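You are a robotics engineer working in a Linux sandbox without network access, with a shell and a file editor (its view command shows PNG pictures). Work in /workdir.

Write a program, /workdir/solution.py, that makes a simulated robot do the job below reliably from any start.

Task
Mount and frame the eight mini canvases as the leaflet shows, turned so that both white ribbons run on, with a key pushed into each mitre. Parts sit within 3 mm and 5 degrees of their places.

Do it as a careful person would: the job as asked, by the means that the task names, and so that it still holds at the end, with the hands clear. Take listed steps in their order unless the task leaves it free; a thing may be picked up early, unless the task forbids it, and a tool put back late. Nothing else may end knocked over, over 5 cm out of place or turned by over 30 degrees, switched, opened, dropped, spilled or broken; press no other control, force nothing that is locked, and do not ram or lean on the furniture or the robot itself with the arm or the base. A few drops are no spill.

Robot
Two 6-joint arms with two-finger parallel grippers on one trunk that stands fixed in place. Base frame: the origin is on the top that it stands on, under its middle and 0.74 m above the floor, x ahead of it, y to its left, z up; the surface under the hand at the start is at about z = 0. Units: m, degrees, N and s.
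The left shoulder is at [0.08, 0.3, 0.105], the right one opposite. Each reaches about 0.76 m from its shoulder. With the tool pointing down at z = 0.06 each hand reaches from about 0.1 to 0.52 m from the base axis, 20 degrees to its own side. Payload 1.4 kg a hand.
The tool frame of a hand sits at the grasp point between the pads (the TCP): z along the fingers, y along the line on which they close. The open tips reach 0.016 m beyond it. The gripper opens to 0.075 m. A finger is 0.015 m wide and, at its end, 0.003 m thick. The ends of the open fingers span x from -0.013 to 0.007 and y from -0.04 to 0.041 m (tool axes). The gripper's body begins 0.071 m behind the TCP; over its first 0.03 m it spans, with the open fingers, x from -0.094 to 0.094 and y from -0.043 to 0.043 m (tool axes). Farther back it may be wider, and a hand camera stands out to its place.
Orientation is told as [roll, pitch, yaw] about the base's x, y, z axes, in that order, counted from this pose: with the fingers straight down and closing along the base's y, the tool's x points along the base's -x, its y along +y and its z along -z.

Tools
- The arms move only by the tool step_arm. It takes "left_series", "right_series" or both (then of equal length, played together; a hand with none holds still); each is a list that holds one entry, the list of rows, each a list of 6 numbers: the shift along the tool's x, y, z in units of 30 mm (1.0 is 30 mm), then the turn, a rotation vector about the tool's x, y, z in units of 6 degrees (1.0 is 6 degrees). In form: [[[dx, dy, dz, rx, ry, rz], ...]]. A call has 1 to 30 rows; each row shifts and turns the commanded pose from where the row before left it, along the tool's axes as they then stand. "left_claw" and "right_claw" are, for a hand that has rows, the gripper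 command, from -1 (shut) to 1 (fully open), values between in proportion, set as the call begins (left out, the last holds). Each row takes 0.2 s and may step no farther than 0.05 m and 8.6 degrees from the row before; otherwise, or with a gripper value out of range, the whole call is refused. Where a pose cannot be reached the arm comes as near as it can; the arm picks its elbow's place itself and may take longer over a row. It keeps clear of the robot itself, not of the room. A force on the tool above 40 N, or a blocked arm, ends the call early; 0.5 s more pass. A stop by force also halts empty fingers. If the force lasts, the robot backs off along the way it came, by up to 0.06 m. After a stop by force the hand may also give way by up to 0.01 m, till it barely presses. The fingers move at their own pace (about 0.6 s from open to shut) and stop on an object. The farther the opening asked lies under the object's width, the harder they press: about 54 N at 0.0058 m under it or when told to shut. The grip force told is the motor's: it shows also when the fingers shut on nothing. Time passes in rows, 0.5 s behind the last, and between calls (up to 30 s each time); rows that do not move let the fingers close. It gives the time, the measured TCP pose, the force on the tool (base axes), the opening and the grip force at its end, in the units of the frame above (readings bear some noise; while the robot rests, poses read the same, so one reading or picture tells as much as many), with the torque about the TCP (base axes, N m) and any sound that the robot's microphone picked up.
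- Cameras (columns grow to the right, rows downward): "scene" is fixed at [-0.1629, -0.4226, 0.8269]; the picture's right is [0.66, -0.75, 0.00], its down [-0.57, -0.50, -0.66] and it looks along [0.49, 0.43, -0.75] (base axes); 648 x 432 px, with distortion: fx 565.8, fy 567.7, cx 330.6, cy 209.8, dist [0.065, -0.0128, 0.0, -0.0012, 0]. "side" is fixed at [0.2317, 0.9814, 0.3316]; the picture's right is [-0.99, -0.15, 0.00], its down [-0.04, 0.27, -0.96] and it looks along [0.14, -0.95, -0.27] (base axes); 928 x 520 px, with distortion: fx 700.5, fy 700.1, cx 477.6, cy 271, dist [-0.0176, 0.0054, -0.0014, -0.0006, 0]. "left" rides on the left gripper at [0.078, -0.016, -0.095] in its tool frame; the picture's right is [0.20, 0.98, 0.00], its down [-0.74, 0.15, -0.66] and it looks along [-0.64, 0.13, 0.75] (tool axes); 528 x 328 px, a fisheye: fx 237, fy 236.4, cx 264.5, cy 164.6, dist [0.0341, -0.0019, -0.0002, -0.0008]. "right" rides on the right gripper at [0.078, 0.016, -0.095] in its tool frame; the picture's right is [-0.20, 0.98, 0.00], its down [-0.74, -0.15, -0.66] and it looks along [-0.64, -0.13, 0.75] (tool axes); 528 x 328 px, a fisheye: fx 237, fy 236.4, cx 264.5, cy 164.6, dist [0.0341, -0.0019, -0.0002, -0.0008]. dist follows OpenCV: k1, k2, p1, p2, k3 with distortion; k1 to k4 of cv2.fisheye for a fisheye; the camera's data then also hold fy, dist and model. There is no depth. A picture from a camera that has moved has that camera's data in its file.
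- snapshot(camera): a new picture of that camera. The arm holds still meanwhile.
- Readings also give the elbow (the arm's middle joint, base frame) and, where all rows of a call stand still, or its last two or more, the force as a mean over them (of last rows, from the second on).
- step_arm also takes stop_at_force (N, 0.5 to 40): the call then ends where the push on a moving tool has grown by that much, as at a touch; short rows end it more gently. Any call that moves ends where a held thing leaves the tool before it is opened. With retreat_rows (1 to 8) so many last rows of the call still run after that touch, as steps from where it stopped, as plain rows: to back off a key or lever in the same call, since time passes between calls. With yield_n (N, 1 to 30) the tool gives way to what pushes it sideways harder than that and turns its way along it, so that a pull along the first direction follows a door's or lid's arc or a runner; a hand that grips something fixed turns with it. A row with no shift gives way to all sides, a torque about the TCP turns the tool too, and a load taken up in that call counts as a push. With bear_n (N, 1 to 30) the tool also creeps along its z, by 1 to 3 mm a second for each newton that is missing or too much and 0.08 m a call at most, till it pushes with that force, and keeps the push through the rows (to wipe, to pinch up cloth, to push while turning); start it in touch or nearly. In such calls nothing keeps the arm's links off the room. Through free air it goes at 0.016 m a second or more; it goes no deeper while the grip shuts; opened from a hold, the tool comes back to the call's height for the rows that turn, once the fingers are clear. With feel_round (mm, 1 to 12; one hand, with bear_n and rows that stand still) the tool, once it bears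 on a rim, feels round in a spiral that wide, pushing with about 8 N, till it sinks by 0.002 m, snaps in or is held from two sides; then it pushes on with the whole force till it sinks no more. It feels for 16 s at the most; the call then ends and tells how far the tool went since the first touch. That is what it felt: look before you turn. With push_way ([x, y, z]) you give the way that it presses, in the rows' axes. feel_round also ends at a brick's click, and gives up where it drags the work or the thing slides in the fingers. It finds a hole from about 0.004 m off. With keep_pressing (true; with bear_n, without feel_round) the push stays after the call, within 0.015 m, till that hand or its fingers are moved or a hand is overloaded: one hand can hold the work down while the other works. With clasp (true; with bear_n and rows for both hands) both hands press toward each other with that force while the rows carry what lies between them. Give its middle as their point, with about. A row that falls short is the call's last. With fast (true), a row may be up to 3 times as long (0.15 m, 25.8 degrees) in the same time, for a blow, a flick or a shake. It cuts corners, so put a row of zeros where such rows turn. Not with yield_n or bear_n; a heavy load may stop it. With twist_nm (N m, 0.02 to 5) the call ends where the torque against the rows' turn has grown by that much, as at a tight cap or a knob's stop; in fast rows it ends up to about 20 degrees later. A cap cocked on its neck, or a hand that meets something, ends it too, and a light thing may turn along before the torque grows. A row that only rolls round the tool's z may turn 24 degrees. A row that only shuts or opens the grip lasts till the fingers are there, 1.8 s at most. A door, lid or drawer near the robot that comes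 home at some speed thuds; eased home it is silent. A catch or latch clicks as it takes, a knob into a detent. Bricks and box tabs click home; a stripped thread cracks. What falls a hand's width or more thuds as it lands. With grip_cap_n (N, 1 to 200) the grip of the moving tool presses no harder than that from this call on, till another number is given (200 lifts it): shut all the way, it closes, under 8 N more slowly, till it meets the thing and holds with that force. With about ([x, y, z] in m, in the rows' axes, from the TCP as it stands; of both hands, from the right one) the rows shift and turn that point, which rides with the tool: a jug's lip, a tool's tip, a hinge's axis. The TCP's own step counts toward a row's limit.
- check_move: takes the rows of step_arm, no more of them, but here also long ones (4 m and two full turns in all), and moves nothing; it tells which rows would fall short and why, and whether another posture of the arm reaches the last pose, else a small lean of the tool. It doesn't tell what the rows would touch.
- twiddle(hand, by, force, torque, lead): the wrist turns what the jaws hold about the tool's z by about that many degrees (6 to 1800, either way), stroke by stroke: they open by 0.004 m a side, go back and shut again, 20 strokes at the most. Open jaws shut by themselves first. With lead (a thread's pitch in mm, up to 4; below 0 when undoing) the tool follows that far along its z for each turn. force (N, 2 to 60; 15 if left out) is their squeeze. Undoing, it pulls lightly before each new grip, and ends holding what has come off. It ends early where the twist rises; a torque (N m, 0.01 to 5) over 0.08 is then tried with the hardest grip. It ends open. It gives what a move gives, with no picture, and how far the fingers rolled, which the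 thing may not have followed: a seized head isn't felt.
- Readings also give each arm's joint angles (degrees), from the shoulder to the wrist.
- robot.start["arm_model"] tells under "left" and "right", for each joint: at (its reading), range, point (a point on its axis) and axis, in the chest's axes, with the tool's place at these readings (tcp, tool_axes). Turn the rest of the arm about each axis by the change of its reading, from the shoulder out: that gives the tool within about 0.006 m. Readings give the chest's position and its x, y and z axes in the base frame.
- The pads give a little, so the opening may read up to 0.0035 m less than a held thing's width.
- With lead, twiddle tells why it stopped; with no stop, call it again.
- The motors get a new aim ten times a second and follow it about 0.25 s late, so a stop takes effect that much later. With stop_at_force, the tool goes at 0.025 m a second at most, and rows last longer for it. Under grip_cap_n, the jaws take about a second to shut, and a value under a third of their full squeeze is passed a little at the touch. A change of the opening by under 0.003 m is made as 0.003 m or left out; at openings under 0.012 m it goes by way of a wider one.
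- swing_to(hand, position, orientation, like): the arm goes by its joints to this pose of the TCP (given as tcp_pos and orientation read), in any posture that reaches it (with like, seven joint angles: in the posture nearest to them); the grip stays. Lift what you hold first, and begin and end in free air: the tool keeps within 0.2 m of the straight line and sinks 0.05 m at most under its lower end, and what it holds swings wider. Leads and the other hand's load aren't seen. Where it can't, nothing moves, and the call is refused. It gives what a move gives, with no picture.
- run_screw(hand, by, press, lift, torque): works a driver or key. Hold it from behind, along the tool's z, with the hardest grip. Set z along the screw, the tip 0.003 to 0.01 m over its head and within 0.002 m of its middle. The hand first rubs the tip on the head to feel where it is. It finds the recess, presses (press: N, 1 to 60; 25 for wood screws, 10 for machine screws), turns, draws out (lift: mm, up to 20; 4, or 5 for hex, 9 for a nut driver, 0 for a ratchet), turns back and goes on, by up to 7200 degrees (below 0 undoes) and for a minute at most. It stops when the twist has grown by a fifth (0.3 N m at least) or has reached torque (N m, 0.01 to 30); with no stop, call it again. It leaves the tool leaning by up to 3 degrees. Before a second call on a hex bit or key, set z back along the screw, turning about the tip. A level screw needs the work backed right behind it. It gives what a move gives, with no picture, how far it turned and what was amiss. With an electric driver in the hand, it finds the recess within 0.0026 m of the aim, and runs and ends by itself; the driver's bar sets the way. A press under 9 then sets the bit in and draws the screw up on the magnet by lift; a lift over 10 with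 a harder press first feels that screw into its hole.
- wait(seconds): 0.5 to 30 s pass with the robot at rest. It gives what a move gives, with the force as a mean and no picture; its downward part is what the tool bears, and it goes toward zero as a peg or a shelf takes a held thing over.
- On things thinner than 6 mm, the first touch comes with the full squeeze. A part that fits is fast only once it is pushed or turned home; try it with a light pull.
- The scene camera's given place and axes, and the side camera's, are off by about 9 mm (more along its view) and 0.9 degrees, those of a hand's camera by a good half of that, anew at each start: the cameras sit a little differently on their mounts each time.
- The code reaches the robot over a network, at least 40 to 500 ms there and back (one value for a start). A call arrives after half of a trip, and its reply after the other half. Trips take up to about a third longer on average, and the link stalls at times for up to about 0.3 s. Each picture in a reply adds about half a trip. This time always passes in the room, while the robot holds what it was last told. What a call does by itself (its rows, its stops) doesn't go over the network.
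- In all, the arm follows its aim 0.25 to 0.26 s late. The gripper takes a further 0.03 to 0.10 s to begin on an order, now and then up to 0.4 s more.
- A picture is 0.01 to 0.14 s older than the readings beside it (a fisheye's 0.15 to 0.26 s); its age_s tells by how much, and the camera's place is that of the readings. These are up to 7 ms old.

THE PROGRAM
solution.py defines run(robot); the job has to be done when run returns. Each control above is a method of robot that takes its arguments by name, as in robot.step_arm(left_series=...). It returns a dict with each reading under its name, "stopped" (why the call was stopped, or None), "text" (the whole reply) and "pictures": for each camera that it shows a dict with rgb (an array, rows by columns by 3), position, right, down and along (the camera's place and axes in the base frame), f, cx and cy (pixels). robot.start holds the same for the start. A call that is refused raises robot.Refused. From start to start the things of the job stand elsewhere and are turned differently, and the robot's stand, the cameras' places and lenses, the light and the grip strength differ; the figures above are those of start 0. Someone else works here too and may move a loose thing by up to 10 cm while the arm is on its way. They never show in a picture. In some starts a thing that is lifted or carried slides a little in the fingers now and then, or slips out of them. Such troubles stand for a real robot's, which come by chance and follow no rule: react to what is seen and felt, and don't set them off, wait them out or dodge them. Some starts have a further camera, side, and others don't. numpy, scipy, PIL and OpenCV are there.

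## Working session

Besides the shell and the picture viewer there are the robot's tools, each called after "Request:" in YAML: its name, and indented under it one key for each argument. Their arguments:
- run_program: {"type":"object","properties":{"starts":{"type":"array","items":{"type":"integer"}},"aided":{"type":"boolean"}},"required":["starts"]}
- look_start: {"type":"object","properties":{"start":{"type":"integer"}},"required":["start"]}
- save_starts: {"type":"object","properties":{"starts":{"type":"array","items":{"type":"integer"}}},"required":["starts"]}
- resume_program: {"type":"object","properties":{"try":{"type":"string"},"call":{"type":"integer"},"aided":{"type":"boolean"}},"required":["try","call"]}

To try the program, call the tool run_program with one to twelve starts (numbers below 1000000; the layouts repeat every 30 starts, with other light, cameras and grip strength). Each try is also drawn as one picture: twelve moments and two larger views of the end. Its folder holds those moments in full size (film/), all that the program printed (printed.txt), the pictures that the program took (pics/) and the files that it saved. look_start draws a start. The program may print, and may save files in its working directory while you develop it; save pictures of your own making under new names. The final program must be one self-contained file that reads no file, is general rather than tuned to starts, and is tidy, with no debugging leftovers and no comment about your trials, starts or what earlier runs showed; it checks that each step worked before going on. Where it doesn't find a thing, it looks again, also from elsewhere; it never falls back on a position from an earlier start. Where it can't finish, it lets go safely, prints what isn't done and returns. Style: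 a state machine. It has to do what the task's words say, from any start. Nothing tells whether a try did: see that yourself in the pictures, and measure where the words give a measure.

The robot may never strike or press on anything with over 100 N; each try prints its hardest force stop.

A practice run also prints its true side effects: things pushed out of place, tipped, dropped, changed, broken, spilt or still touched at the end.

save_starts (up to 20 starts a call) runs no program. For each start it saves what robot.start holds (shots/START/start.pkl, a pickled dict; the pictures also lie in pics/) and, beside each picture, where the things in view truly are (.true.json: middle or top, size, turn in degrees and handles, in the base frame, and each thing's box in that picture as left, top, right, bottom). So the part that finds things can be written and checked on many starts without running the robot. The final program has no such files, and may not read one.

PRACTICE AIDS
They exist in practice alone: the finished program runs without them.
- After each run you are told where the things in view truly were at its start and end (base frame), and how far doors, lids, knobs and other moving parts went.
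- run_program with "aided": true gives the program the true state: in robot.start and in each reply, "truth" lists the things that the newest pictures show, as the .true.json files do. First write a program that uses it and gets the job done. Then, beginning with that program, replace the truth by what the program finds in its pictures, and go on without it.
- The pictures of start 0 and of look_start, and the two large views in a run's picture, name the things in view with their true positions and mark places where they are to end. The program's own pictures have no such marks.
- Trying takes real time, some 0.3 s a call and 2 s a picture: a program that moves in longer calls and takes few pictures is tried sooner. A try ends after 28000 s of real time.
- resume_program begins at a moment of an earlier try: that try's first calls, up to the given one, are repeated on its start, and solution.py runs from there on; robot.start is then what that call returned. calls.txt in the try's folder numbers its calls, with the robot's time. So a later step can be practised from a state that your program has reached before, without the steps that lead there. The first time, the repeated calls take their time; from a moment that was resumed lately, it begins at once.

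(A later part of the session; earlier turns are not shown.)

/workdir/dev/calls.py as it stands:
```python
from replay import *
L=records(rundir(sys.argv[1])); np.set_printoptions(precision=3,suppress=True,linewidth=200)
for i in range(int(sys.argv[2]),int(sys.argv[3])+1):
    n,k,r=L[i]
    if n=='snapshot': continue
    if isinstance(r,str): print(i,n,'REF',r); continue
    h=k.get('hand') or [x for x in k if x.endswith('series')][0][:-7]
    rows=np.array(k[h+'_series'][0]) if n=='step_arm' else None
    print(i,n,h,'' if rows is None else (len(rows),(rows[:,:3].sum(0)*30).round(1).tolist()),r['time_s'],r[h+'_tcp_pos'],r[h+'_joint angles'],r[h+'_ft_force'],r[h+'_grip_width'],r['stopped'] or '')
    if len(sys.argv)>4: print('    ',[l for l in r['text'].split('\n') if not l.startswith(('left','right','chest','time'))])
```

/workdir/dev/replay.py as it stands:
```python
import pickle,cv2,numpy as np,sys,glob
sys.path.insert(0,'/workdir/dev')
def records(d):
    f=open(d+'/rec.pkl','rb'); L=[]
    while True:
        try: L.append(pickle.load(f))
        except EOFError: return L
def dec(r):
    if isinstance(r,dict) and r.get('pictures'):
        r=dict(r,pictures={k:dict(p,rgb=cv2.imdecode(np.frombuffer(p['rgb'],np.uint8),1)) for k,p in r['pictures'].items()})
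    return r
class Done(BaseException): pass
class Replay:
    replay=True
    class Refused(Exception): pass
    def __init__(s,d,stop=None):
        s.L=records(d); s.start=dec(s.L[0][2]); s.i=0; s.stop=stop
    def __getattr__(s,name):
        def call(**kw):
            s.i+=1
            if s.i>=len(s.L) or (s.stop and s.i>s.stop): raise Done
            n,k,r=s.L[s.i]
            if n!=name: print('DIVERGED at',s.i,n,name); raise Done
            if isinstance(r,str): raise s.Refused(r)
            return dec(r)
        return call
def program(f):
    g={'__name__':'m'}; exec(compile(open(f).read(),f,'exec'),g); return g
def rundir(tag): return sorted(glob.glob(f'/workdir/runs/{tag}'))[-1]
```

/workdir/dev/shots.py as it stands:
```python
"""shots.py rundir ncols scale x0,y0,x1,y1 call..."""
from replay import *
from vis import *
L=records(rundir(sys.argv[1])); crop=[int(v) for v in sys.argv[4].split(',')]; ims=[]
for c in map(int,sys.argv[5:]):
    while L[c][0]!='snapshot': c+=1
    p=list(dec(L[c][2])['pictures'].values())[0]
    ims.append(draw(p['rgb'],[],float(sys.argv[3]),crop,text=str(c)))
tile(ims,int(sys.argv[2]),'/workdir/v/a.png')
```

Request:
run_program:
  starts: [268,269,270,271,272,273,274,275,276,277,278,279]

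```text
start 268: the program ran to its end; ended at 833 s after 541 calls; force stops 0; side effects: none; picture: runs/035_start268/film.png
truly, at the start (base frame, m): long frame bar middle [0.461, -0.035, 0.01], turned -92.0 degrees; long frame bar middle [0.52, 0.013, 0.01], turned 90.0 degrees; short frame bar middle [0.31, 0.193, 0.01], turned 1.0 degrees; short frame bar middle [0.314, -0.242, 0.01], turned -177.0 degrees; bow-tie key middle [0.083, 0.026, 0.009], turned -132.0 degrees; bow-tie key middle [0.586, -0.316, 0.009], turned -23.0 degrees; bow-tie key middle [0.546, 0.331, 0.009], turned -125.0 degrees; bow-tie key middle [0.506, -0.365, 0.009], turned 4.0 degrees; purple mini canvas middle [0.208, -0.389, 0.008], turned -81.0 degrees; blue mini canvas middle [0.436, 0.279, 0.008], turned -175.0 degrees; teal mini canvas middle [0.269, -0.315, 0.008], turned 170.0 degrees; pink mini canvas middle [0.624, 0.313, 0.008], turned -170.0 degrees; red mini canvas middle [0.467, -0.261, 0.008], turned -85.0 degrees; orange mini canvas middle [0.236, 0.268, 0.008], turned 83.0 degrees; yellow mini canvas middle [0.421, -0.415, 0.008], turned -36.0 degrees; knurled nut middle [0.405, 0.348, 0.02], turned -90.0 degrees
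truly, at the end (base frame, m): long frame bar middle [0.403, -0.025, 0.024], turned -90.0 degrees; long frame bar middle [0.237, -0.025, 0.024], turned 90.0 degrees; short frame bar middle [0.32, 0.123, 0.024], turned 0.0 degrees; short frame bar middle [0.32, -0.173, 0.024], turned 180.0 degrees; bow-tie key middle [0.399, 0.12, 0.033], turned 135.0 degrees; bow-tie key middle [0.399, -0.17, 0.033], turned -135.0 degrees; bow-tie key middle [0.24, 0.12, 0.033], turned -135.0 degrees; bow-tie key middle [0.241, -0.17, 0.033], turned -45.0 degrees; purple mini canvas middle [0.352, 0.073, 0.03], turned -90.0 degrees; blue mini canvas middle [0.352, 0.007, 0.03], turned -90.0 degrees; teal mini canvas middle [0.352, -0.058, 0.03], turned -90.0 degrees; green mini canvas middle [0.352, -0.123, 0.03], turned -90.0 degrees; pink mini canvas middle [0.287, 0.073, 0.03], turned -90.0 degrees; red mini canvas middle [0.288, 0.007, 0.03], turned -90.0 degrees; orange mini canvas middle [0.287, -0.057, 0.03], turned -90.0 degrees; yellow mini canvas middle [0.287, -0.123, 0.03], turned -90.0 degrees
All canvases, bars and keys are in place.

start 269: the program ran to its end; ended at 1006 s after 505 calls; force stops 0; side effects: none; picture: runs/035_start269/film.png
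truly, at the start (base frame, m): long frame bar middle [0.459, -0.395, 0.01], turned -89.0 degrees; long frame bar middle [0.509, -0.345, 0.01], turned 90.0 degrees; short frame bar middle [0.151, -0.216, 0.01], turned -83.0 degrees; short frame bar middle [0.107, -0.559, 0.01], turned -58.0 degrees; bow-tie key middle [0.457, -0.066, 0.009], turned 150.0 degrees; bow-tie key middle [0.563, -0.656, 0.009], turned 52.0 degrees; bow-tie key middle [0.598, -0.064, 0.009], turned -98.0 degrees; bow-tie key middle [0.205, -0.668, 0.009], turned -57.0 degrees; purple mini canvas middle [0.647, -0.652, 0.008], turned 85.0 degrees; blue mini canvas middle [0.472, -0.131, 0.008], turned 15.0 degrees; teal mini canvas middle [0.373, -0.541, 0.008], turned -119.0 degrees; green mini canvas middle [0.111, -0.065, 0.008], turned -73.0 degrees; pink mini canvas middle [0.486, 0.022, 0.008], turned 0.0 degrees; red mini canvas middle [0.282, -0.624, 0.008], turned 38.0 degrees; orange mini canvas middle [0.393, -0.035, 0.008], turned 108.0 degrees; yellow mini canvas middle [0.407, -0.665, 0.008], turned -45.0 degrees
truly, at the end (base frame, m): long frame bar middle [0.238, -0.325, 0.024], turned 90.0 degrees; long frame bar middle [0.403, -0.325, 0.024], turned -90.0 degrees; short frame bar middle [0.321, -0.473, 0.024], turned -180.0 degrees; short frame bar middle [0.32, -0.178, 0.024], turned 0.0 degrees; bow-tie key middle [0.399, -0.181, 0.033], turned 135.0 degrees; bow-tie key middle [0.401, -0.469, 0.033], turned 45.0 degrees; bow-tie key middle [0.24, -0.181, 0.033], turned -135.0 degrees; bow-tie key middle [0.241, -0.47, 0.033], turned 135.0 degrees; purple mini canvas middle [0.353, -0.227, 0.03], turned -90.0 degrees; blue mini canvas middle [0.353, -0.292, 0.03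], turned -90.0 degrees; teal mini canvas middle [0.353, -0.358, 0.03], turned -90.0 degrees; green mini canvas middle [0.353, -0.422, 0.03], turned -90.0 degrees; pink mini canvas middle [0.288, -0.228, 0.03], turned -90.0 degrees; red mini canvas middle [0.288, -0.293, 0.03], turned -90.0 degrees; orange mini canvas middle [0.288, -0.358, 0.03], turned -90.0 degrees; yellow mini canvas middle [0.288, -0.423, 0.03], turned -90.0 degrees
All canvases, bars and keys are in place.

start 270: the program ran to its end; ended at 916 s after 542 calls; force stops 0; side effects: none; picture: runs/035_start270/film.png
truly, at the start (base frame, m): long frame bar middle [0.466, 0.063, 0.01], turned -87.0 degrees; long frame bar middle [0.517, 0.075, 0.01], turned 90.0 degrees; short frame bar middle [0.299, 0.274, 0.01], turned 179.0 degrees; short frame bar middle [0.347, -0.147, 0.01], turned 11.0 degrees; bow-tie key middle [0.135, 0.239, 0.009], turned 74.0 degrees; bow-tie key middle [0.315, -0.219, 0.009], turned 162.0 degrees; bow-tie key middle [0.341, 0.359, 0.009], turned -68.0 degrees; bow-tie key middle [0.389, -0.239, 0.009], turned -100.0 degrees; purple mini canvas middle [0.103, -0.103, 0.008], turned -1.0 degrees; blue mini canvas middle [0.509, 0.438, 0.008], turned 137.0 degrees; teal mini canvas middle [0.501, -0.318, 0.008], turned 8.0 degrees; green mini canvas middle [0.106, 0.154, 0.008], turned -177.0 degrees; pink mini canvas middle [0.418, 0.377, 0.008], turned 86.0 degrees; red mini canvas middle [0.14, -0.215, 0.008], turned -164.0 degrees; orange mini canvas middle [0.262, 0.376, 0.008], turned 166.0 degrees; yellow mini canvas middle [0.153, 0.035, 0.008], turned 5.0 degrees
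truly, at the end (base frame, m): long frame bar middle [0.402, 0.075, 0.024], turned -90.0 degrees; long frame bar middle [0.237, 0.075, 0.024], turned 90.0 degrees; short frame bar middle [0.32, -0.073, 0.024], turned 180.0 degrees; short frame bar middle [0.32, 0.223, 0.024], turned 0.0 degrees; bow-tie key middle [0.399, 0.22, 0.033], turned -45.0 degrees; bow-tie key middle [0.24, -0.07, 0.033], turned 135.0 degrees; bow-tie key middle [0.24, 0.219, 0.033], turned -135.0 degrees; bow-tie key middle [0.399, -0.07, 0.033], turned 45.0 degrees; purple mini canvas middle [0.352, 0.173, 0.03], turned -90.0 degrees; blue mini canvas middle [0.352, 0.108, 0.03], turned -90.0 degrees; teal mini canvas middle [0.353, 0.043, 0.03], turned -90.0 degrees; green mini canvas middle [0.352, -0.022, 0.03], turned -90.0 degrees; pink mini canvas middle [0.287, 0.173, 0.03], turned -90.0 degrees; red mini canvas middle [0.288, 0.108, 0.03], turned -90.0 degrees; orange mini canvas middle [0.287, 0.043, 0.03], turned -90.0 degrees; yellow mini canvas middle [0.287, -0.023, 0.03], turned -90.0 degrees
All canvases, bars and keys are in place.

start 271: the program ran to its end; ended at 785 s after 508 calls; force stops 0; side effects: none; picture: runs/035_start271/film.png
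truly, at the start (base frame, m): long frame bar middle [0.469, -0.117, 0.01], turned -90.0 degrees; long frame bar middle [0.517, -0.125, 0.01], turned 90.0 degrees; short frame bar middle [0.232, 0.097, 0.01], turned -7.0 degrees; short frame bar middle [0.277, -0.358, 0.01], turned -166.0 degrees; bow-tie key middle [0.25, 0.187, 0.009], turned 162.0 degrees; bow-tie key middle [0.108, -0.409, 0.009], turned 6.0 degrees; bow-tie key middle [0.395, 0.109, 0.009], turned 82.0 degrees; bow-tie key middle [0.483, -0.445, 0.009], turned 106.0 degrees; purple mini canvas middle [0.449, -0.527, 0.008], turned -59.0 degrees; blue mini canvas middle [0.45, 0.103, 0.008], turned 13.0 degrees; teal mini canvas middle [0.624, -0.472, 0.008], turned -136.0 degrees; green mini canvas middle [0.316, 0.183, 0.008], turned -88.0 degrees; pink mini canvas middle [0.547, 0.18, 0.008], turned 20.0 degrees; red mini canvas middle [0.465, -0.389, 0.008], turned -175.0 degrees; orange mini canvas middle [0.144, 0.173, 0.008], turned -100.0 degrees; yellow mini canvas middle [0.29, -0.492, 0.008], turned 124.0 degrees
truly, at the end (base frame, m): long frame bar middle [0.237, -0.125, 0.024], turned 90.0 degrees; long frame bar middle [0.402, -0.125, 0.024], turned -90.0 degrees; short frame bar middle [0.32, 0.023, 0.024], turned 0.0 degrees; short frame bar middle [0.32, -0.273, 0.024], turned -180.0 degrees; bow-tie key middle [0.24, 0.019, 0.033], turned -135.0 degrees; bow-tie key middle [0.24, -0.27, 0.033], turned 135.0 degrees; bow-tie key middle [0.399, 0.02, 0.033], turned -45.0 degrees; bow-tie key middle [0.399, -0.269, 0.033], turned 46.0 degrees; purple mini canvas middle [0.352, -0.027, 0.03], turned -90.0 degrees; blue mini canvas middle [0.352, -0.092, 0.03], turned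 -90.0 degrees; teal mini canvas middle [0.353, -0.157, 0.03], turned -90.0 degrees; green mini canvas middle [0.352, -0.223, 0.03], turned -90.0 degrees; pink mini canvas middle [0.287, -0.028, 0.03], turned -90.0 degrees; red mini canvas middle [0.287, -0.093, 0.03], turned -90.0 degrees; orange mini canvas middle [0.287, -0.158, 0.03], turned -90.0 degrees; yellow mini canvas middle [0.288, -0.222, 0.03], turned -90.0 degrees
All canvases, bars and keys are in place.

start 272: the program ran to its end; ended at 890 s after 571 calls; force stops 0; side effects: none; picture: runs/035_start272/film.png
truly, at the start (base frame, m): long frame bar middle [0.465, -0.125, 0.01], turned -90.0 degrees; long frame bar middle [0.517, -0.125, 0.01], turned 90.0 degrees; short frame bar middle [0.307, 0.079, 0.01], turned 1.0 degrees; short frame bar middle [0.444, -0.416, 0.01], turned -2.0 degrees; bow-tie key middle [0.288, 0.132, 0.009], turned -141.0 degrees; bow-tie key middle [0.315, -0.349, 0.009], turned -116.0 degrees; bow-tie key middle [0.34, 0.14, 0.009], turned -55.0 degrees; bow-tie key middle [0.464, -0.327, 0.009], turned -167.0 degrees; purple mini canvas middle [0.159, -0.337, 0.008], turned 36.0 degrees; blue mini canvas middle [0.416, 0.153, 0.008], turned 167.0 degrees; teal mini canvas middle [0.481, -0.509, 0.008], turned -58.0 degrees; green mini canvas middle [0.117, 0.132, 0.008], turned 12.0 degrees; pink mini canvas middle [0.63, 0.162, 0.008], turned -52.0 degrees; red mini canvas middle [0.228, -0.49, 0.008], turned -6.0 degrees; orange mini canvas middle [0.508, 0.235, 0.008], turned 139.0 degrees; yellow mini canvas middle [0.157, -0.214, 0.008], turned 24.0 degrees
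truly, at the end (base frame, m): long frame bar middle [0.237, -0.125, 0.024], turned 90.0 degrees; long frame bar middle [0.402, -0.125, 0.024], turned -90.0 degrees; short frame bar middle [0.32, 0.023, 0.024], turned 0.0 degrees; short frame bar middle [0.32, -0.273, 0.024], turned -180.0 degrees; bow-tie key middle [0.24, 0.02, 0.033], turned -136.0 degrees; bow-tie key middle [0.24, -0.27, 0.033], turned -46.0 degrees; bow-tie key middle [0.399, 0.02, 0.033], turned 134.0 degrees; bow-tie key middle [0.399, -0.269, 0.033], turned 46.0 degrees; purple mini canvas middle [0.352, -0.028, 0.03], turned -90.0 degrees; blue mini canvas middle [0.352, -0.092, 0.03], turned -90.0 degrees; teal mini canvas middle [0.352, -0.158, 0.03], turned -90.0 degrees; green mini canvas middle [0.352, -0.222, 0.03], turned -90.0 degrees; pink mini canvas middle [0.288, -0.028, 0.03], turned -90.0 degrees; red mini canvas middle [0.288, -0.092, 0.03], turned -90.0 degrees; orange mini canvas middle [0.288, -0.158, 0.03], turned -90.0 degrees; yellow mini canvas middle [0.287, -0.222, 0.03], turned -90.0 degrees
All canvases, bars and keys are in place.

start 273: the program ran to its end; ended at 1020 s after 510 calls; force stops 0; side effects: none; picture: runs/035_start273/film.png
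truly, at the start (base frame, m): long frame bar middle [0.465, 0.175, 0.01], turned -90.0 degrees; long frame bar middle [0.509, 0.161, 0.01], turned 90.0 degrees; short frame bar middle [0.341, 0.38, 0.01], turned -3.0 degrees; short frame bar middle [0.154, 0.185, 0.01], turned -95.0 degrees; bow-tie key middle [0.576, 0.416, 0.009], turned -74.0 degrees; bow-tie key middle [0.415, -0.129, 0.009], turned -9.0 degrees; bow-tie key middle [0.527, 0.445, 0.009], turned -17.0 degrees; bow-tie key middle [0.454, -0.199, 0.009], turned 96.0 degrees; purple mini canvas middle [0.345, -0.076, 0.008], turned 117.0 degrees; blue mini canvas middle [0.653, 0.403, 0.008], turned -133.0 degrees; teal mini canvas middle [0.488, -0.084, 0.008], turned 173.0 degrees; green mini canvas middle [0.131, 0.441, 0.008], turned -59.0 degrees; pink mini canvas middle [0.366, 0.453, 0.008], turned 114.0 degrees; red mini canvas middle [0.114, 0.021, 0.008], turned -106.0 degrees; orange mini canvas middle [0.263, 0.451, 0.008], turned -111.0 degrees; yellow mini canvas middle [0.34, -0.186, 0.008], turned 168.0 degrees
truly, at the end (base frame, m): long frame bar middle [0.237, 0.175, 0.024], turned 90.0 degrees; long frame bar middle [0.402, 0.175, 0.024], turned -90.0 degrees; short frame bar middle [0.32, 0.027, 0.024], turned -180.0 degrees; short frame bar middle [0.32, 0.323, 0.024], turned 0.0 degrees; bow-tie key middle [0.4, 0.319, 0.033], turned -43.0 degrees; bow-tie key middle [0.24, 0.03, 0.033], turned -45.0 degrees; bow-tie key middle [0.399, 0.03, 0.033], turned -135.0 degrees; bow-tie key middle [0.24, 0.32, 0.033], turned 45.0 degrees; purple mini canvas middle [0.352, 0.273, 0.03], turned -90.0 degrees; blue mini canvas middle [0.352, 0.208, 0.03], turned -90.0 degrees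; teal mini canvas middle [0.352, 0.142, 0.03], turned -90.0 degrees; green mini canvas middle [0.352, 0.078, 0.03], turned -90.0 degrees; pink mini canvas middle [0.287, 0.273, 0.03], turned -90.0 degrees; red mini canvas middle [0.287, 0.208, 0.03], turned -90.0 degrees; orange mini canvas middle [0.287, 0.143, 0.03], turned -90.0 degrees; yellow mini canvas middle [0.288, 0.078, 0.03], turned -90.0 degrees
All canvases, bars and keys are in place.

start 274: the program ran to its end; ended at 898 s after 538 calls; force stops 0; side effects: none; picture: runs/035_start274/film.png
truly, at the start (base frame, m): long frame bar middle [0.46, -0.007, 0.01], turned -90.0 degrees; long frame bar middle [0.506, 0.115, 0.01], turned 89.0 degrees; short frame bar middle [0.249, 0.29, 0.01], turned -5.0 degrees; short frame bar middle [0.33, -0.154, 0.01], turned -164.0 degrees; bow-tie key middle [0.255, 0.359, 0.009], turned -131.0 degrees; bow-tie key middle [0.048, -0.084, 0.009], turned 132.0 degrees; bow-tie key middle [0.381, 0.291, 0.009], turned -74.0 degrees; bow-tie key middle [0.574, -0.263, 0.009], turned -152.0 degrees; purple mini canvas middle [0.299, -0.255, 0.008], turned 169.0 degrees; blue mini canvas middle [0.56, 0.415, 0.008], turned 148.0 degrees; teal mini canvas middle [0.47, -0.224, 0.008], turned 78.0 degrees; green mini canvas middle [0.109, 0.078, 0.008], turned 35.0 degrees; pink mini canvas middle [0.445, 0.342, 0.008], turned 120.0 degrees; red mini canvas middle [0.272, -0.339, 0.008], turned -73.0 degrees; orange mini canvas middle [0.131, 0.425, 0.008], turned -86.0 degrees; yellow mini canvas middle [0.142, -0.078, 0.008], turned 107.0 degrees
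truly, at the end (base frame, m): long frame bar middle [0.237, 0.075, 0.024], turned 90.0 degrees; long frame bar middle [0.402, 0.075, 0.024], turned -90.0 degrees; short frame bar middle [0.319, 0.223, 0.024], turned 0.0 degrees; short frame bar middle [0.319, -0.073, 0.024], turned 180.0 degrees; bow-tie key middle [0.24, 0.22, 0.033], turned -136.0 degrees; bow-tie key middle [0.24, -0.069, 0.033], turned 135.0 degrees; bow-tie key middle [0.399, 0.219, 0.033], turned -45.0 degrees; bow-tie key middle [0.399, -0.07, 0.033], turned 44.0 degrees; purple mini canvas middle [0.352, 0.173, 0.03], turned -90.0 degrees; blue mini canvas middle [0.352, 0.107, 0.03], turned -90.0 degrees; teal mini canvas middle [0.352, 0.042, 0.03], turned -90.0 degrees; green mini canvas middle [0.352, -0.022, 0.03], turned -90.0 degrees; pink mini canvas middle [0.288, 0.173, 0.03], turned -90.0 degrees; red mini canvas middle [0.287, 0.108, 0.03], turned -90.0 degrees; orange mini canvas middle [0.287, 0.043, 0.03], turned -90.0 degrees; yellow mini canvas middle [0.287, -0.022, 0.03], turned -90.0 degrees
The step 'approach' was cut short: Interrupted("stopped in row 14 (left hand): the arm was blocked (arm near the robot's body); the commanded pose is now the measured one")
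All canvases, bars and keys are in place.

start 275: the program ran to its end; ended at 764 s after 511 calls; force stops 0; side effects: none; picture: runs/035_start275/film.png
truly, at the start (base frame, m): long frame bar middle [0.464, -0.331, 0.01], turned -91.0 degrees; long frame bar middle [0.51, -0.291, 0.01], turned 90.0 degrees; short frame bar middle [0.167, -0.054, 0.01], turned -11.0 degrees; short frame bar middle [0.322, -0.588, 0.01], turned 174.0 degrees; bow-tie key middle [0.125, -0.137, 0.009], turned -71.0 degrees; bow-tie key middle [0.078, -0.54, 0.009], turned -111.0 degrees; bow-tie key middle [0.294, -0.124, 0.009], turned 77.0 degrees; bow-tie key middle [0.125, -0.348, 0.009], turned 119.0 degrees; purple mini canvas middle [0.469, -0.603, 0.008], turned 64.0 degrees; blue mini canvas middle [0.423, -0.019, 0.008], turned -88.0 degrees; teal mini canvas middle [0.407, -0.705, 0.008], turned 176.0 degrees; green mini canvas middle [0.132, -0.203, 0.008], turned 51.0 degrees; pink mini canvas middle [0.395, -0.1, 0.008], turned -99.0 degrees; red mini canvas middle [0.245, -0.689, 0.008], turned -68.0 degrees; orange mini canvas middle [0.5, -0.064, 0.008], turned 48.0 degrees; yellow mini canvas middle [0.038, -0.46, 0.008], turned 145.0 degrees
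truly, at the end (base frame, m): long frame bar middle [0.402, -0.325, 0.024], turned -90.0 degrees; long frame bar middle [0.237, -0.325, 0.024], turned 90.0 degrees; short frame bar middle [0.32, -0.177, 0.024], turned 0.0 degrees; short frame bar middle [0.32, -0.472, 0.024], turned 180.0 degrees; bow-tie key middle [0.399, -0.18, 0.033], turned -45.0 degrees; bow-tie key middle [0.24, -0.469, 0.033], turned 135.0 degrees; bow-tie key middle [0.24, -0.18, 0.033], turned 45.0 degrees; bow-tie key middle [0.399, -0.469, 0.033], turned 45.0 degrees; purple mini canvas middle [0.353, -0.227, 0.03], turned -90.0 degrees; blue mini canvas middle [0.352, -0.293, 0.03], turned -90.0 degrees; teal mini canvas middle [0.353, -0.357, 0.03], turned -89.0 degrees; green mini canvas middle [0.352, -0.422, 0.03], turned -90.0 degrees; pink mini canvas middle [0.287, -0.227, 0.03], turned -90.0 degrees; red mini canvas middle [0.287, -0.292, 0.03], turned -90.0 degrees; orange mini canvas middle [0.287, -0.357, 0.03], turned -90.0 degrees; yellow mini canvas middle [0.287, -0.422, 0.03], turned -90.0 degrees
All canvases, bars and keys are in place.

start 276: the program ran to its end; ended at 874 s after 509 calls; force stops 0; side effects: none; picture: runs/035_start276/film.png
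truly, at the start (base frame, m): long frame bar middle [0.465, -0.025, 0.01], turned -90.0 degrees; long frame bar middle [0.517, -0.031, 0.01], turned 88.0 degrees; short frame bar middle [0.322, 0.186, 0.01], turned 1.0 degrees; short frame bar middle [0.594, -0.381, 0.01], turned -23.0 degrees; bow-tie key middle [0.473, 0.26, 0.009], turned 122.0 degrees; bow-tie key middle [0.444, -0.274, 0.009], turned -2.0 degrees; bow-tie key middle [0.509, 0.307, 0.009], turned -79.0 degrees; bow-tie key middle [0.429, -0.355, 0.009], turned 61.0 degrees; purple mini canvas middle [0.099, 0.013, 0.008], turned -35.0 degrees; blue mini canvas middle [0.491, 0.19, 0.008], turned -31.0 degrees; teal mini canvas middle [0.357, -0.354, 0.008], turned 97.0 degrees; green mini canvas middle [0.285, 0.263, 0.008], turned -72.0 degrees; pink mini canvas middle [0.492, 0.385, 0.008], turned 101.0 degrees; red mini canvas middle [0.214, -0.408, 0.008], turned 161.0 degrees; orange mini canvas middle [0.146, 0.18, 0.008], turned 119.0 degrees; yellow mini canvas middle [0.158, -0.196, 0.008], turned 113.0 degrees
truly, at the end (base frame, m): long frame bar middle [0.402, -0.025, 0.024], turned -90.0 degrees; long frame bar middle [0.237, -0.025, 0.024], turned 90.0 degrees; short frame bar middle [0.32, 0.123, 0.024], turned 0.0 degrees; short frame bar middle [0.32, -0.172, 0.024], turned 180.0 degrees; bow-tie key middle [0.24, 0.12, 0.033], turned 45.0 degrees; bow-tie key middle [0.24, -0.169, 0.033], turned 135.0 degrees; bow-tie key middle [0.399, 0.12, 0.033], turned -46.0 degrees; bow-tie key middle [0.399, -0.17, 0.033], turned -135.0 degrees; purple mini canvas middle [0.352, 0.073, 0.03], turned -90.0 degrees; blue mini canvas middle [0.352, 0.008, 0.03], turned -90.0 degrees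; teal mini canvas middle [0.353, -0.058, 0.03], turned -90.0 degrees; green mini canvas middle [0.352, -0.122, 0.03], turned -90.0 degrees; pink mini canvas middle [0.287, 0.073, 0.03], turned -90.0 degrees; red mini canvas middle [0.288, 0.008, 0.03], turned -90.0 degrees; orange mini canvas middle [0.288, -0.057, 0.03], turned -90.0 degrees; yellow mini canvas middle [0.287, -0.123, 0.03], turned -90.0 degrees
The step 'bring' was cut short: Interrupted('stopped in row 20 (right hand): the held thing left the tool; the commanded pose is now the measured one')
All canvases, bars and keys are in place.

start 277: the program ran to its end; ended at 939 s after 544 calls; force stops 0; side effects: none; picture: runs/035_start277/film.png
truly, at the start (base frame, m): long frame bar middle [0.474, -0.306, 0.01], turned -90.0 degrees; long frame bar middle [0.517, -0.325, 0.01], turned 90.0 degrees; short frame bar middle [0.159, -0.365, 0.01], turned 86.0 degrees; short frame bar middle [0.338, -0.546, 0.01], turned 3.0 degrees; bow-tie key middle [0.508, -0.084, 0.009], turned 164.0 degrees; bow-tie key middle [0.095, -0.438, 0.009], turned -78.0 degrees; bow-tie key middle [0.422, -0.109, 0.009], turned 24.0 degrees; bow-tie key middle [0.611, -0.619, 0.009], turned -56.0 degrees; purple mini canvas middle [0.483, -0.74, 0.008], turned -1.0 degrees; blue mini canvas middle [0.391, -0.031, 0.008], turned 34.0 degrees; teal mini canvas middle [0.495, -0.573, 0.008], turned 24.0 degrees; green mini canvas middle [0.125, -0.154, 0.008], turned 25.0 degrees; pink mini canvas middle [0.574, -0.05, 0.008], turned -117.0 degrees; red mini canvas middle [0.447, -0.657, 0.008], turned 28.0 degrees; orange mini canvas middle [0.258, -0.067, 0.008], turned 113.0 degrees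; yellow mini canvas middle [0.177, -0.627, 0.008], turned -110.0 degrees
truly, at the end (base frame, m): long frame bar middle [0.237, -0.325, 0.024], turned 90.0 degrees; long frame bar middle [0.402, -0.325, 0.024], turned -90.0 degrees; short frame bar middle [0.32, -0.473, 0.024], turned -180.0 degrees; short frame bar middle [0.32, -0.177, 0.024], turned 0.0 degrees; bow-tie key middle [0.399, -0.469, 0.033], turned 46.0 degrees; bow-tie key middle [0.24, -0.181, 0.033], turned 45.0 degrees; bow-tie key middle [0.24, -0.469, 0.033], turned -45.0 degrees; bow-tie key middle [0.646, -0.678, 0.009], turned -72.0 degrees; purple mini canvas middle [0.352, -0.227, 0.03], turned -90.0 degrees; blue mini canvas middle [0.352, -0.292, 0.03], turned -90.0 degrees; teal mini canvas middle [0.352, -0.358, 0.03], turned -90.0 degrees; green mini canvas middle [0.352, -0.422, 0.03], turned -90.0 degrees; pink mini canvas middle [0.288, -0.228, 0.03], turned -90.0 degrees; red mini canvas middle [0.288, -0.293, 0.03], turned -90.0 degrees; orange mini canvas middle [0.287, -0.357, 0.03], turned -90.0 degrees; yellow mini canvas middle [0.288, -0.422, 0.03], turned -90.0 degrees
Not done: key

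start 278: the program ran to its end; ended at 749 s after 486 calls; force stops 0; side effects: none; picture: runs/035_start278/film.png
truly, at the start (base frame, m): long frame bar middle [0.466, -0.117, 0.01], turned -93.0 degrees; long frame bar middle [0.517, -0.125, 0.01], turned 90.0 degrees; short frame bar middle [0.199, 0.091, 0.01], turned -4.0 degrees; short frame bar middle [0.247, -0.332, 0.01], turned -178.0 degrees; bow-tie key middle [0.394, 0.086, 0.009], turned 123.0 degrees; bow-tie key middle [0.298, -0.505, 0.009], turned -86.0 degrees; bow-tie key middle [0.46, 0.224, 0.009], turned 66.0 degrees; bow-tie key middle [0.445, -0.482, 0.009], turned 152.0 degrees; purple mini canvas middle [0.347, -0.436, 0.008], turned -22.0 degrees; blue mini canvas middle [0.481, 0.142, 0.008], turned -88.0 degrees; teal mini canvas middle [0.487, -0.406, 0.008], turned -42.0 degrees; green mini canvas middle [0.207, 0.166, 0.008], turned 54.0 degrees; pink mini canvas middle [0.603, 0.168, 0.008], turned -7.0 degrees; red mini canvas middle [0.393, -0.353, 0.008], turned -160.0 degrees; orange mini canvas middle [0.307, 0.171, 0.008], turned -23.0 degrees; yellow mini canvas middle [0.133, -0.439, 0.008], turned -95.0 degrees
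truly, at the end (base frame, m): long frame bar middle [0.403, -0.125, 0.024], turned -90.0 degrees; long frame bar middle [0.237, -0.125, 0.024], turned 90.0 degrees; short frame bar middle [0.32, 0.022, 0.024], turned 0.0 degrees; short frame bar middle [0.32, -0.272, 0.024], turned -180.0 degrees; bow-tie key middle [0.24, 0.02, 0.033], turned -136.0 degrees; bow-tie key middle [0.24, -0.269, 0.033], turned -45.0 degrees; bow-tie key middle [0.4, 0.019, 0.033], turned -45.0 degrees; bow-tie key middle [0.399, -0.27, 0.033], turned -135.0 degrees; purple mini canvas middle [0.352, -0.028, 0.03], turned -90.0 degrees; blue mini canvas middle [0.353, -0.093, 0.03], turned -90.0 degrees; teal mini canvas middle [0.352, -0.158, 0.03], turned -90.0 degrees; green mini canvas middle [0.353, -0.222, 0.03], turned -90.0 degrees; pink mini canvas middle [0.287, -0.028, 0.03], turned -90.0 degrees; red mini canvas middle [0.287, -0.093, 0.03], turned -90.0 degrees; orange mini canvas middle [0.287, -0.157, 0.03], turned -90.0 degrees; yellow mini canvas middle [0.287, -0.222, 0.03], turned -90.0 degrees
All canvases, bars and keys are in place.

start 279: the program ran to its end; ended at 837 s after 560 calls; force stops 0; side effects: none; picture: runs/035_start279/film.png
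truly, at the start (base frame, m): long frame bar middle [0.471, -0.08, 0.01], turned -91.0 degrees; long frame bar middle [0.519, -0.012, 0.01], turned 90.0 degrees; short frame bar middle [0.307, 0.184, 0.01], turned 0.0 degrees; short frame bar middle [0.252, -0.332, 0.01], turned 68.0 degrees; bow-tie key middle [0.444, 0.164, 0.009], turned 112.0 degrees; bow-tie key middle [0.375, -0.302, 0.009], turned 128.0 degrees; bow-tie key middle [0.563, 0.343, 0.009], turned -94.0 degrees; bow-tie key middle [0.427, -0.328, 0.009], turned -88.0 degrees; purple mini canvas middle [0.112, -0.159, 0.008], turned 172.0 degrees; blue mini canvas middle [0.346, 0.251, 0.008], turned -71.0 degrees; teal mini canvas middle [0.605, -0.366, 0.008], turned -154.0 degrees; green mini canvas middle [0.134, 0.092, 0.008], turned 111.0 degrees; pink mini canvas middle [0.489, 0.237, 0.008], turned -2.0 degrees; red mini canvas middle [0.344, -0.393, 0.008], turned 171.0 degrees; orange mini canvas middle [0.219, 0.273, 0.008], turned -131.0 degrees; yellow mini canvas middle [0.145, -0.053, 0.008], turned 43.0 degrees
truly, at the end (base frame, m): long frame bar middle [0.402, -0.024, 0.024], turned -90.0 degrees; long frame bar middle [0.237, -0.025, 0.024], turned 90.0 degrees; short frame bar middle [0.32, 0.123, 0.024], turned 0.0 degrees; short frame bar middle [0.32, -0.172, 0.024], turned -180.0 degrees; bow-tie key middle [0.24, 0.12, 0.033], turned 45.0 degrees; bow-tie key middle [0.24, -0.169, 0.033], turned 135.0 degrees; bow-tie key middle [0.399, 0.121, 0.033], turned -45.0 degrees; bow-tie key middle [0.399, -0.168, 0.033], turned -135.0 degrees; purple mini canvas middle [0.353, 0.073, 0.03], turned -90.0 degrees; blue mini canvas middle [0.352, 0.008, 0.03], turned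 -90.0 degrees; teal mini canvas middle [0.353, -0.057, 0.03], turned -90.0 degrees; green mini canvas middle [0.353, -0.122, 0.03], turned -90.0 degrees; pink mini canvas middle [0.287, 0.073, 0.03], turned -90.0 degrees; red mini canvas middle [0.287, 0.008, 0.03], turned -90.0 degrees; orange mini canvas middle [0.288, -0.057, 0.03], turned -90.0 degrees; yellow mini canvas middle [0.287, -0.123, 0.03], turned -90.0 degrees
All canvases, bars and keys are in place.
```

```bash
cd /workdir; grep -E "!!|LOST|examine ->|descend -> search|grip -> choose|withdraw ->" runs/035_*/out.txt | cut -c1-200; echo; grep -n "key" runs/035_start277/out.txt | cut -c1-190 | head -70; tail -5 runs/035_start277/out.txt | cut -c1-200; cd dev; python snap.py 035_start277 035_start274
```

```text
runs/035_start268/out.txt:[50 97s]    LOST teal canvas False
runs/035_start268/out.txt:[128 208s]    LOST teal canvas False
runs/035_start268/out.txt:[358 567s] withdraw -> aim  
runs/035_start269/out.txt:[336 698s]    LOST short bar False
runs/035_start271/out.txt:[190 326s]    LOST orange canvas False
runs/035_start271/out.txt:[193 329s]    LOST orange canvas False
runs/035_start272/out.txt:[140 243s]    LOST blue canvas False
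runs/035_start272/out.txt:[463 742s] withdraw -> aim  
runs/035_start273/out.txt:[237 492s]    LOST blue canvas False
runs/035_start274/out.txt:[98 211s]    LOST orange canvas False
runs/035_start274/out.txt:[253 456s] !! approach Interrupted stopped in row 14 (left hand): the arm was blocked (arm near the robot's body); the commanded pose is now the measured one
runs/035_start276/out.txt:[198 365s] !! bring Interrupted stopped in row 20 (right hand): the held thing left the tool; the commanded pose is now the measured one
runs/035_start276/out.txt:[200 367s]    LOST yellow canvas True
runs/035_start277/out.txt:[437 758s] descend -> search [-16.78   0.74 -44.31  -0.01  -0.12   0.04] 
runs/035_start277/out.txt:[507 856s]    LOST key False
runs/035_start277/out.txt:[516 873s] grip -> choose 0.0381 
runs/035_start277/out.txt:[519 877s]    LOST key False
runs/035_start277/out.txt:[521 882s]    LOST key False
runs/035_start277/out.txt:[523 886s]    LOST key False
runs/035_start277/out.txt:[525 889s]    LOST key False
runs/035_start277/out.txt:[527 894s]    LOST key False
runs/035_start277/out.txt:[533 911s]    LOST key False
runs/035_start278/out.txt:[310 490s] withdraw -> aim  
runs/035_start278/out.txt:[347 537s] withdraw -> aim  
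runs/035_start279/out.txt:[300 507s] withdraw -> aim  
runs/035_start279/out.txt:[310 518s] withdraw -> aim  
runs/035_start279/out.txt:[329 539s] withdraw -> bring  
runs/035_start279/out.txt:[399 638s] withdraw -> aim  
runs/035_start279/out.txt:[537 805s] withdraw -> aim  

4:[18 47s]    found key (0.513 -0.079 0.000 y-17 t0) 
5:[18 47s]    found key (0.427 -0.103 0.000 y-155 t0) 
9:[18 47s] search -> search missing purp,teal,red ,oran,yell,long,long,shor,shor,key,key 
10:[20 52s]    found key (0.100 -0.432 0.000 y-79 t0) 
11:[20 52s]    found key (0.617 -0.614 0.001 y-57 t0) 
209:[399 703s] choose -> approach key (0.426 -0.103 0.000 y-156 t0) right cost 0.03 pitch 0 seat (0.246 -0.464 0.028 y135 t0) sb0 
214:[409 720s] bring -> aim key (0.246 -0.464 0.068 y136 t0) right cost 0.00 pitch 0 seat (0.245 -0.464 0.028 y135 t0) sb0 
220:[423 735s] choose -> approach key (0.512 -0.078 -0.000 y-16 t0) right cost 0.86 pitch 20 seat (0.404 -0.464 0.028 y-135 t0) sb0 
223:[437 758s] choose -> approach key (0.514 -0.078 -0.000 y-17 t0) right cost 1.14 pitch 20 seat (0.404 -0.464 0.028 y-135 t0) sb1 
228:[451 777s] bring -> aim key (0.404 -0.463 0.069 y-135 t0) right cost 0.02 pitch 20 seat (0.404 -0.464 0.028 y-135 t0) sb1 
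234:[465 791s] choose -> approach key (0.100 -0.433 0.000 y-77 t0) right cost 1.27 pitch 20 STAGE (0.087 -0.466 0.003 y-18 t0) sb0 
239:[478 810s] bring -> set_down key (0.088 -0.466 0.043 y-18 t0) right cost 0.82 pitch 19 STAGE (0.087 -0.466 0.003 y-18 t0) sb0 
241:[482 816s] choose -> approach key (0.087 -0.465 0.000 y-18 t0) right cost 0.00 pitch 0 seat (0.246 -0.175 0.028 y45 t0) sb0 
246:[492 834s] bring -> aim key (0.245 -0.176 0.066 y45 t0) right cost 0.00 pitch 1 seat (0.246 -0.175 0.028 y45 t0) sb0 
252:[504 847s] choose -> approach key (0.616 -0.613 0.001 y-57 t0) right cost 2.53 pitch 43 STAGE (0.328 -0.077 0.003 y-10 t0) sb0 
253:[507 856s]    LOST key False
254:[507 856s]    found key (0.646 -0.659 -0.000 y-57 t0) 
256:[507 856s] choose -> approach key (0.646 -0.659 -0.000 y-57 t0) right cost 3.82 pitch 52 STAGE (0.353 -0.093 0.003 y3 t0) sb1 
260:[516 873s] choose -> approach key (0.647 -0.658 -0.000 y-56 t0) right cost 3.87 pitch 52 STAGE (0.201 -0.008 0.003 y32 t0) sb2 
262:[519 877s]    LOST key False
264:[521 882s]    found key (0.651 -0.672 0.000 y108 t0) fallen roll 0
266:[521 882s]    LOST key False
268:[523 886s]    found key (0.651 -0.671 0.000 y-73 t0) fallen roll 0
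271:[523 886s]    LOST key False
273:[525 889s]    found key (0.650 -0.672 0.000 y107 t0) fallen roll 0
275:[525 889s]    LOST key False
277:[527 894s]    found key (0.652 -0.672 0.000 y107 t0) fallen roll 0
279:[527 894s]    LOST key False
281:[529 898s] search -> search missing key 
282:[531 905s] search -> search missing key 
283:[533 911s]    found key (0.650 -0.671 0.000 y-71 t0) fallen roll 0
285:[533 911s]    LOST key False
287:[535 915s] search -> search missing key 
288:[537 920s] search -> search missing key 
289:[539 925s] search -> search missing key 
290:[541 931s] search -> search missing key 
291:[543 934s]    found key (0.651 -0.671 0.000 y107 t0) fallen roll 0
[539 925s] search -> search missing key 
[541 931s] search -> search missing key 
[543 934s]    found key (0.651 -0.671 0.000 y107 t0) fallen roll 0
[543 934s] search -> search missing  
[543 934s] choose -> None  
035_start277 218
035_start274 120
```

```bash
cd /workdir; sed -n 250,266p runs/035_start277/out.txt | cut -c1-200; cd dev; python calls.py 035_start277 504 520 | cut -c1-260; python shots.py 035_start277 3 1.15 0,0,528,328 506 508 511 513 518 520; sed -n 128,140p ../runs/035_start274/out.txt | cut -c1-200; grep -n -B4 -A6 "!!" ../runs/035_start274/out.txt | cut -c1-200
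```

```text
[501 844s] press -> release [-0.87  0.17 -0.51  0.23  0.22  0.29] m0 n0 [2.  1.9 2. ] 
[504 847s] release -> choose [-0.87  0.14 -0.47  0.21  0.17  0.26] m0 n0 [ 0.2  0.8 -2.6] 
[504 847s] choose -> approach key (0.616 -0.613 0.001 y-57 t0) right cost 2.53 pitch 43 STAGE (0.328 -0.077 0.003 y-10 t0) sb0 
[507 856s]    LOST key False
[507 856s]    found key (0.646 -0.659 -0.000 y-57 t0) 
[507 856s] approach -> choose [ 33.24  38.31 -74.57  -0.05   0.57   0.29] 
[507 856s] choose -> approach key (0.646 -0.659 -0.000 y-57 t0) right cost 3.82 pitch 52 STAGE (0.353 -0.093 0.003 y3 t0) sb1 
[510 861s] approach -> descend [ -3.47  -2.92 -50.15   0.06  -0.11   0.37] 
[512 865s] descend -> grip [ 0.15  0.10 -0.37  0.11 -0.24  0.36] 
[516 873s] grip -> choose 0.0381 
[516 873s] choose -> approach key (0.647 -0.658 -0.000 y-56 t0) right cost 3.87 pitch 52 STAGE (0.201 -0.008 0.003 y32 t0) sb2 
[519 877s] approach -> choose [  1.92  -8.28 -55.57 -12.08   2.79  -9.79] 
[519 877s]    LOST key False
[519 877s] choose -> search  
[521 882s]    found key (0.651 -0.672 0.000 y108 t0) fallen roll 0
[521 882s] search -> search missing  
[521 882s]    LOST key False
505 swing_to right  851.4 [0.2402, -0.1832, 0.0898] [20.8, -5.1, 0.0, 118.3, 70.9, 88.2, 65.0] [0.1, 0.5, -0.1] 0.03 
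506 step_arm right (21, [-434.9, -155.6, 127.2]) 856.5 [0.5708, -0.6051, 0.0482] [-33.4, 53.4, 0.0, 50.1, 39.5, 76.6, -16.9] [-6.5, 5.2, -0.6] 0.0418 
508 swing_to right  859.4 [0.5711, -0.6045, 0.0482] [-33.3, 53.2, 0.0, 50.3, 39.3, 76.6, -16.9] [-1.4, 1.0, -0.4] 0.0418 
509 step_arm right (7, [-47.1, -9.1, 9.3]) 861.4 [0.6004, -0.6326, 0.0515] [-32.2, 52.7, 0.0, 56.5, 21.8, 91.1, 13.5] [6.5, -4.2, 0.1] 0.0377 
511 step_arm right (14, [33.6, -5.1, 70.9]) 865.1 [0.635, -0.6508, 0.0173] [-32.0, 70.1, 0.0, 30.7, 30.2, 91.1, 13.3] [-7.4, 4.0, -0.8] 0.0377 
513 step_arm right (3, [-14.9, 1.2, -8.0]) 866.7 [0.6349, -0.6515, 0.0189] [-32.0, 69.9, 0.0, 30.9, 30.1, 91.0, 13.2] [-5.7, 3.5, -0.9] 0.0218 
514 step_arm right (3, [-1.5, -0.3, -0.9]) 868.0 [0.6346, -0.6516, 0.0193] [-32.1, 69.6, 0.0, 31.4, 29.8, 90.9, 13.2] [-3.3, 2.4, 0.0] 0.0 
515 step_arm right (3, [-0.2, -0.2, -0.4]) 869.2 [0.6341, -0.6513, 0.0193] [-32.1, 69.4, 0.0, 31.9, 29.5, 90.9, 13.2] [-2.5, 1.7, -0.2] 0.0381 
516 step_arm right (15, [-18.0, 5.7, -64.0]) 872.8 [0.6023, -0.6295, 0.0509] [-31.9, 52.3, 0.0, 57.5, 20.8, 91.0, 13.3] [6.9, -5.1, 0.5] 0.0381 
517 swing_to right  875.4 [0.6022, -0.6297, 0.0499] [-32.0, 52.5, 0.0, 57.3, 20.9, 91.0, 13.3] [0.7, 0.2, 0.1] 0.0381 
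518 step_arm right (3, [13.7, -3.3, 10.8]) 876.7 [0.6022, -0.6308, 0.0482] [-32.1, 53.1, 0.0, 56.4, 21.6, 90.9, 13.0] [-6.9, 3.7, -1.2] 0.0381 
520 step_arm right (19, [19.5, -42.6, -196.9]) 882.0 [0.4654, -0.5737, 0.1546] [-48.0, 31.2, 0.0, 69.8, 58.6, 61.4, 85.5] [2.9, -4.2, 1.3] 0.0111 
[250 449s] release -> choose [ 0.34 -0.24 -0.06 -0.00 -0.07 -0.15] m0 n0 [ 0.4  0.  -2.5] 
[250 449s] choose -> approach orange canvas (0.150 0.378 0.000 y-90 t0) left cost 1.58 pitch 0 STAGE (0.088 0.559 0.003 y-98 t0) sb1 
[253 456s] !! approach Interrupted stopped in row 14 (left hand): the arm was blocked (arm near the robot's body); the commanded pose is now the measured one
[255 458s] recover -> search  
[255 458s] choose -> approach orange canvas (0.150 0.378 0.000 y-90 t0) left cost 1.69 pitch 10 STAGE (0.117 0.500 0.003 y48 t0) sb2 
[258 468s] approach -> descend [ -0.50   0.79 -50.32   0.14  -0.45  -0.79] 
[262 472s] descend -> grip [-0.42  0.06  0.99  0.14 -0.01  0.05] 
[263 474s] grip -> lift 0.0492 
[265 476s] lift -> bring  
[267 484s] bring -> bring orange canvas (0.105 0.483 0.044 y-12 t1) left cost 0.88 pitch 10 STAGE (0.106 0.490 0.003 y2 t0) sb2 
[269 490s] bring -> aim orange canvas (0.289 0.040 0.063 y-90 t0) left cost 0.03 pitch 9 seat (0.288 0.042 0.022 y-90 t0) sb2 
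[276 497s] aim -> ease_in [-0.40 -0.67  5.81  0.10  0.75 -0.05] m0 n1 [-2.   1.4  1.7] 
[276 497s] ease_in -> press [-0.40 -0.67  5.81  0.10  0.75 -0.05] m0 n0 [-2.   1.4  1.7] 
126-[247 445s]    push [ 0.  0. -3.] [ 0.34 -0.18  0.09  0.45 -0.09 -0.19] [ 3.3 -2.6  2.5]
127-[247 445s] press -> release [ 0.34 -0.18  0.09  0.45 -0.09 -0.19] m0 n0 [ 3.3 -2.6  2.5] 
128-[250 449s] release -> choose [ 0.34 -0.24 -0.06 -0.00 -0.07 -0.15] m0 n0 [ 0.4  0.  -2.5] 
129-[250 449s] choose -> approach orange canvas (0.150 0.378 0.000 y-90 t0) left cost 1.58 pitch 0 STAGE (0.088 0.559 0.003 y-98 t0) sb1 
130:[253 456s] !! approach Interrupted stopped in row 14 (left hand): the arm was blocked (arm near the robot's body); the commanded pose is now the measured one
131-[255 458s] recover -> search  
132-[255 458s] choose -> approach orange canvas (0.150 0.378 0.000 y-90 t0) left cost 1.69 pitch 10 STAGE (0.117 0.500 0.003 y48 t0) sb2 
133-[258 468s] approach -> descend [ -0.50   0.79 -50.32   0.14  -0.45  -0.79] 
134-[262 472s] descend -> grip [-0.42  0.06  0.99  0.14 -0.01  0.05] 
135-[263 474s] grip -> lift 0.0492 
136-[265 476s] lift -> bring  
```

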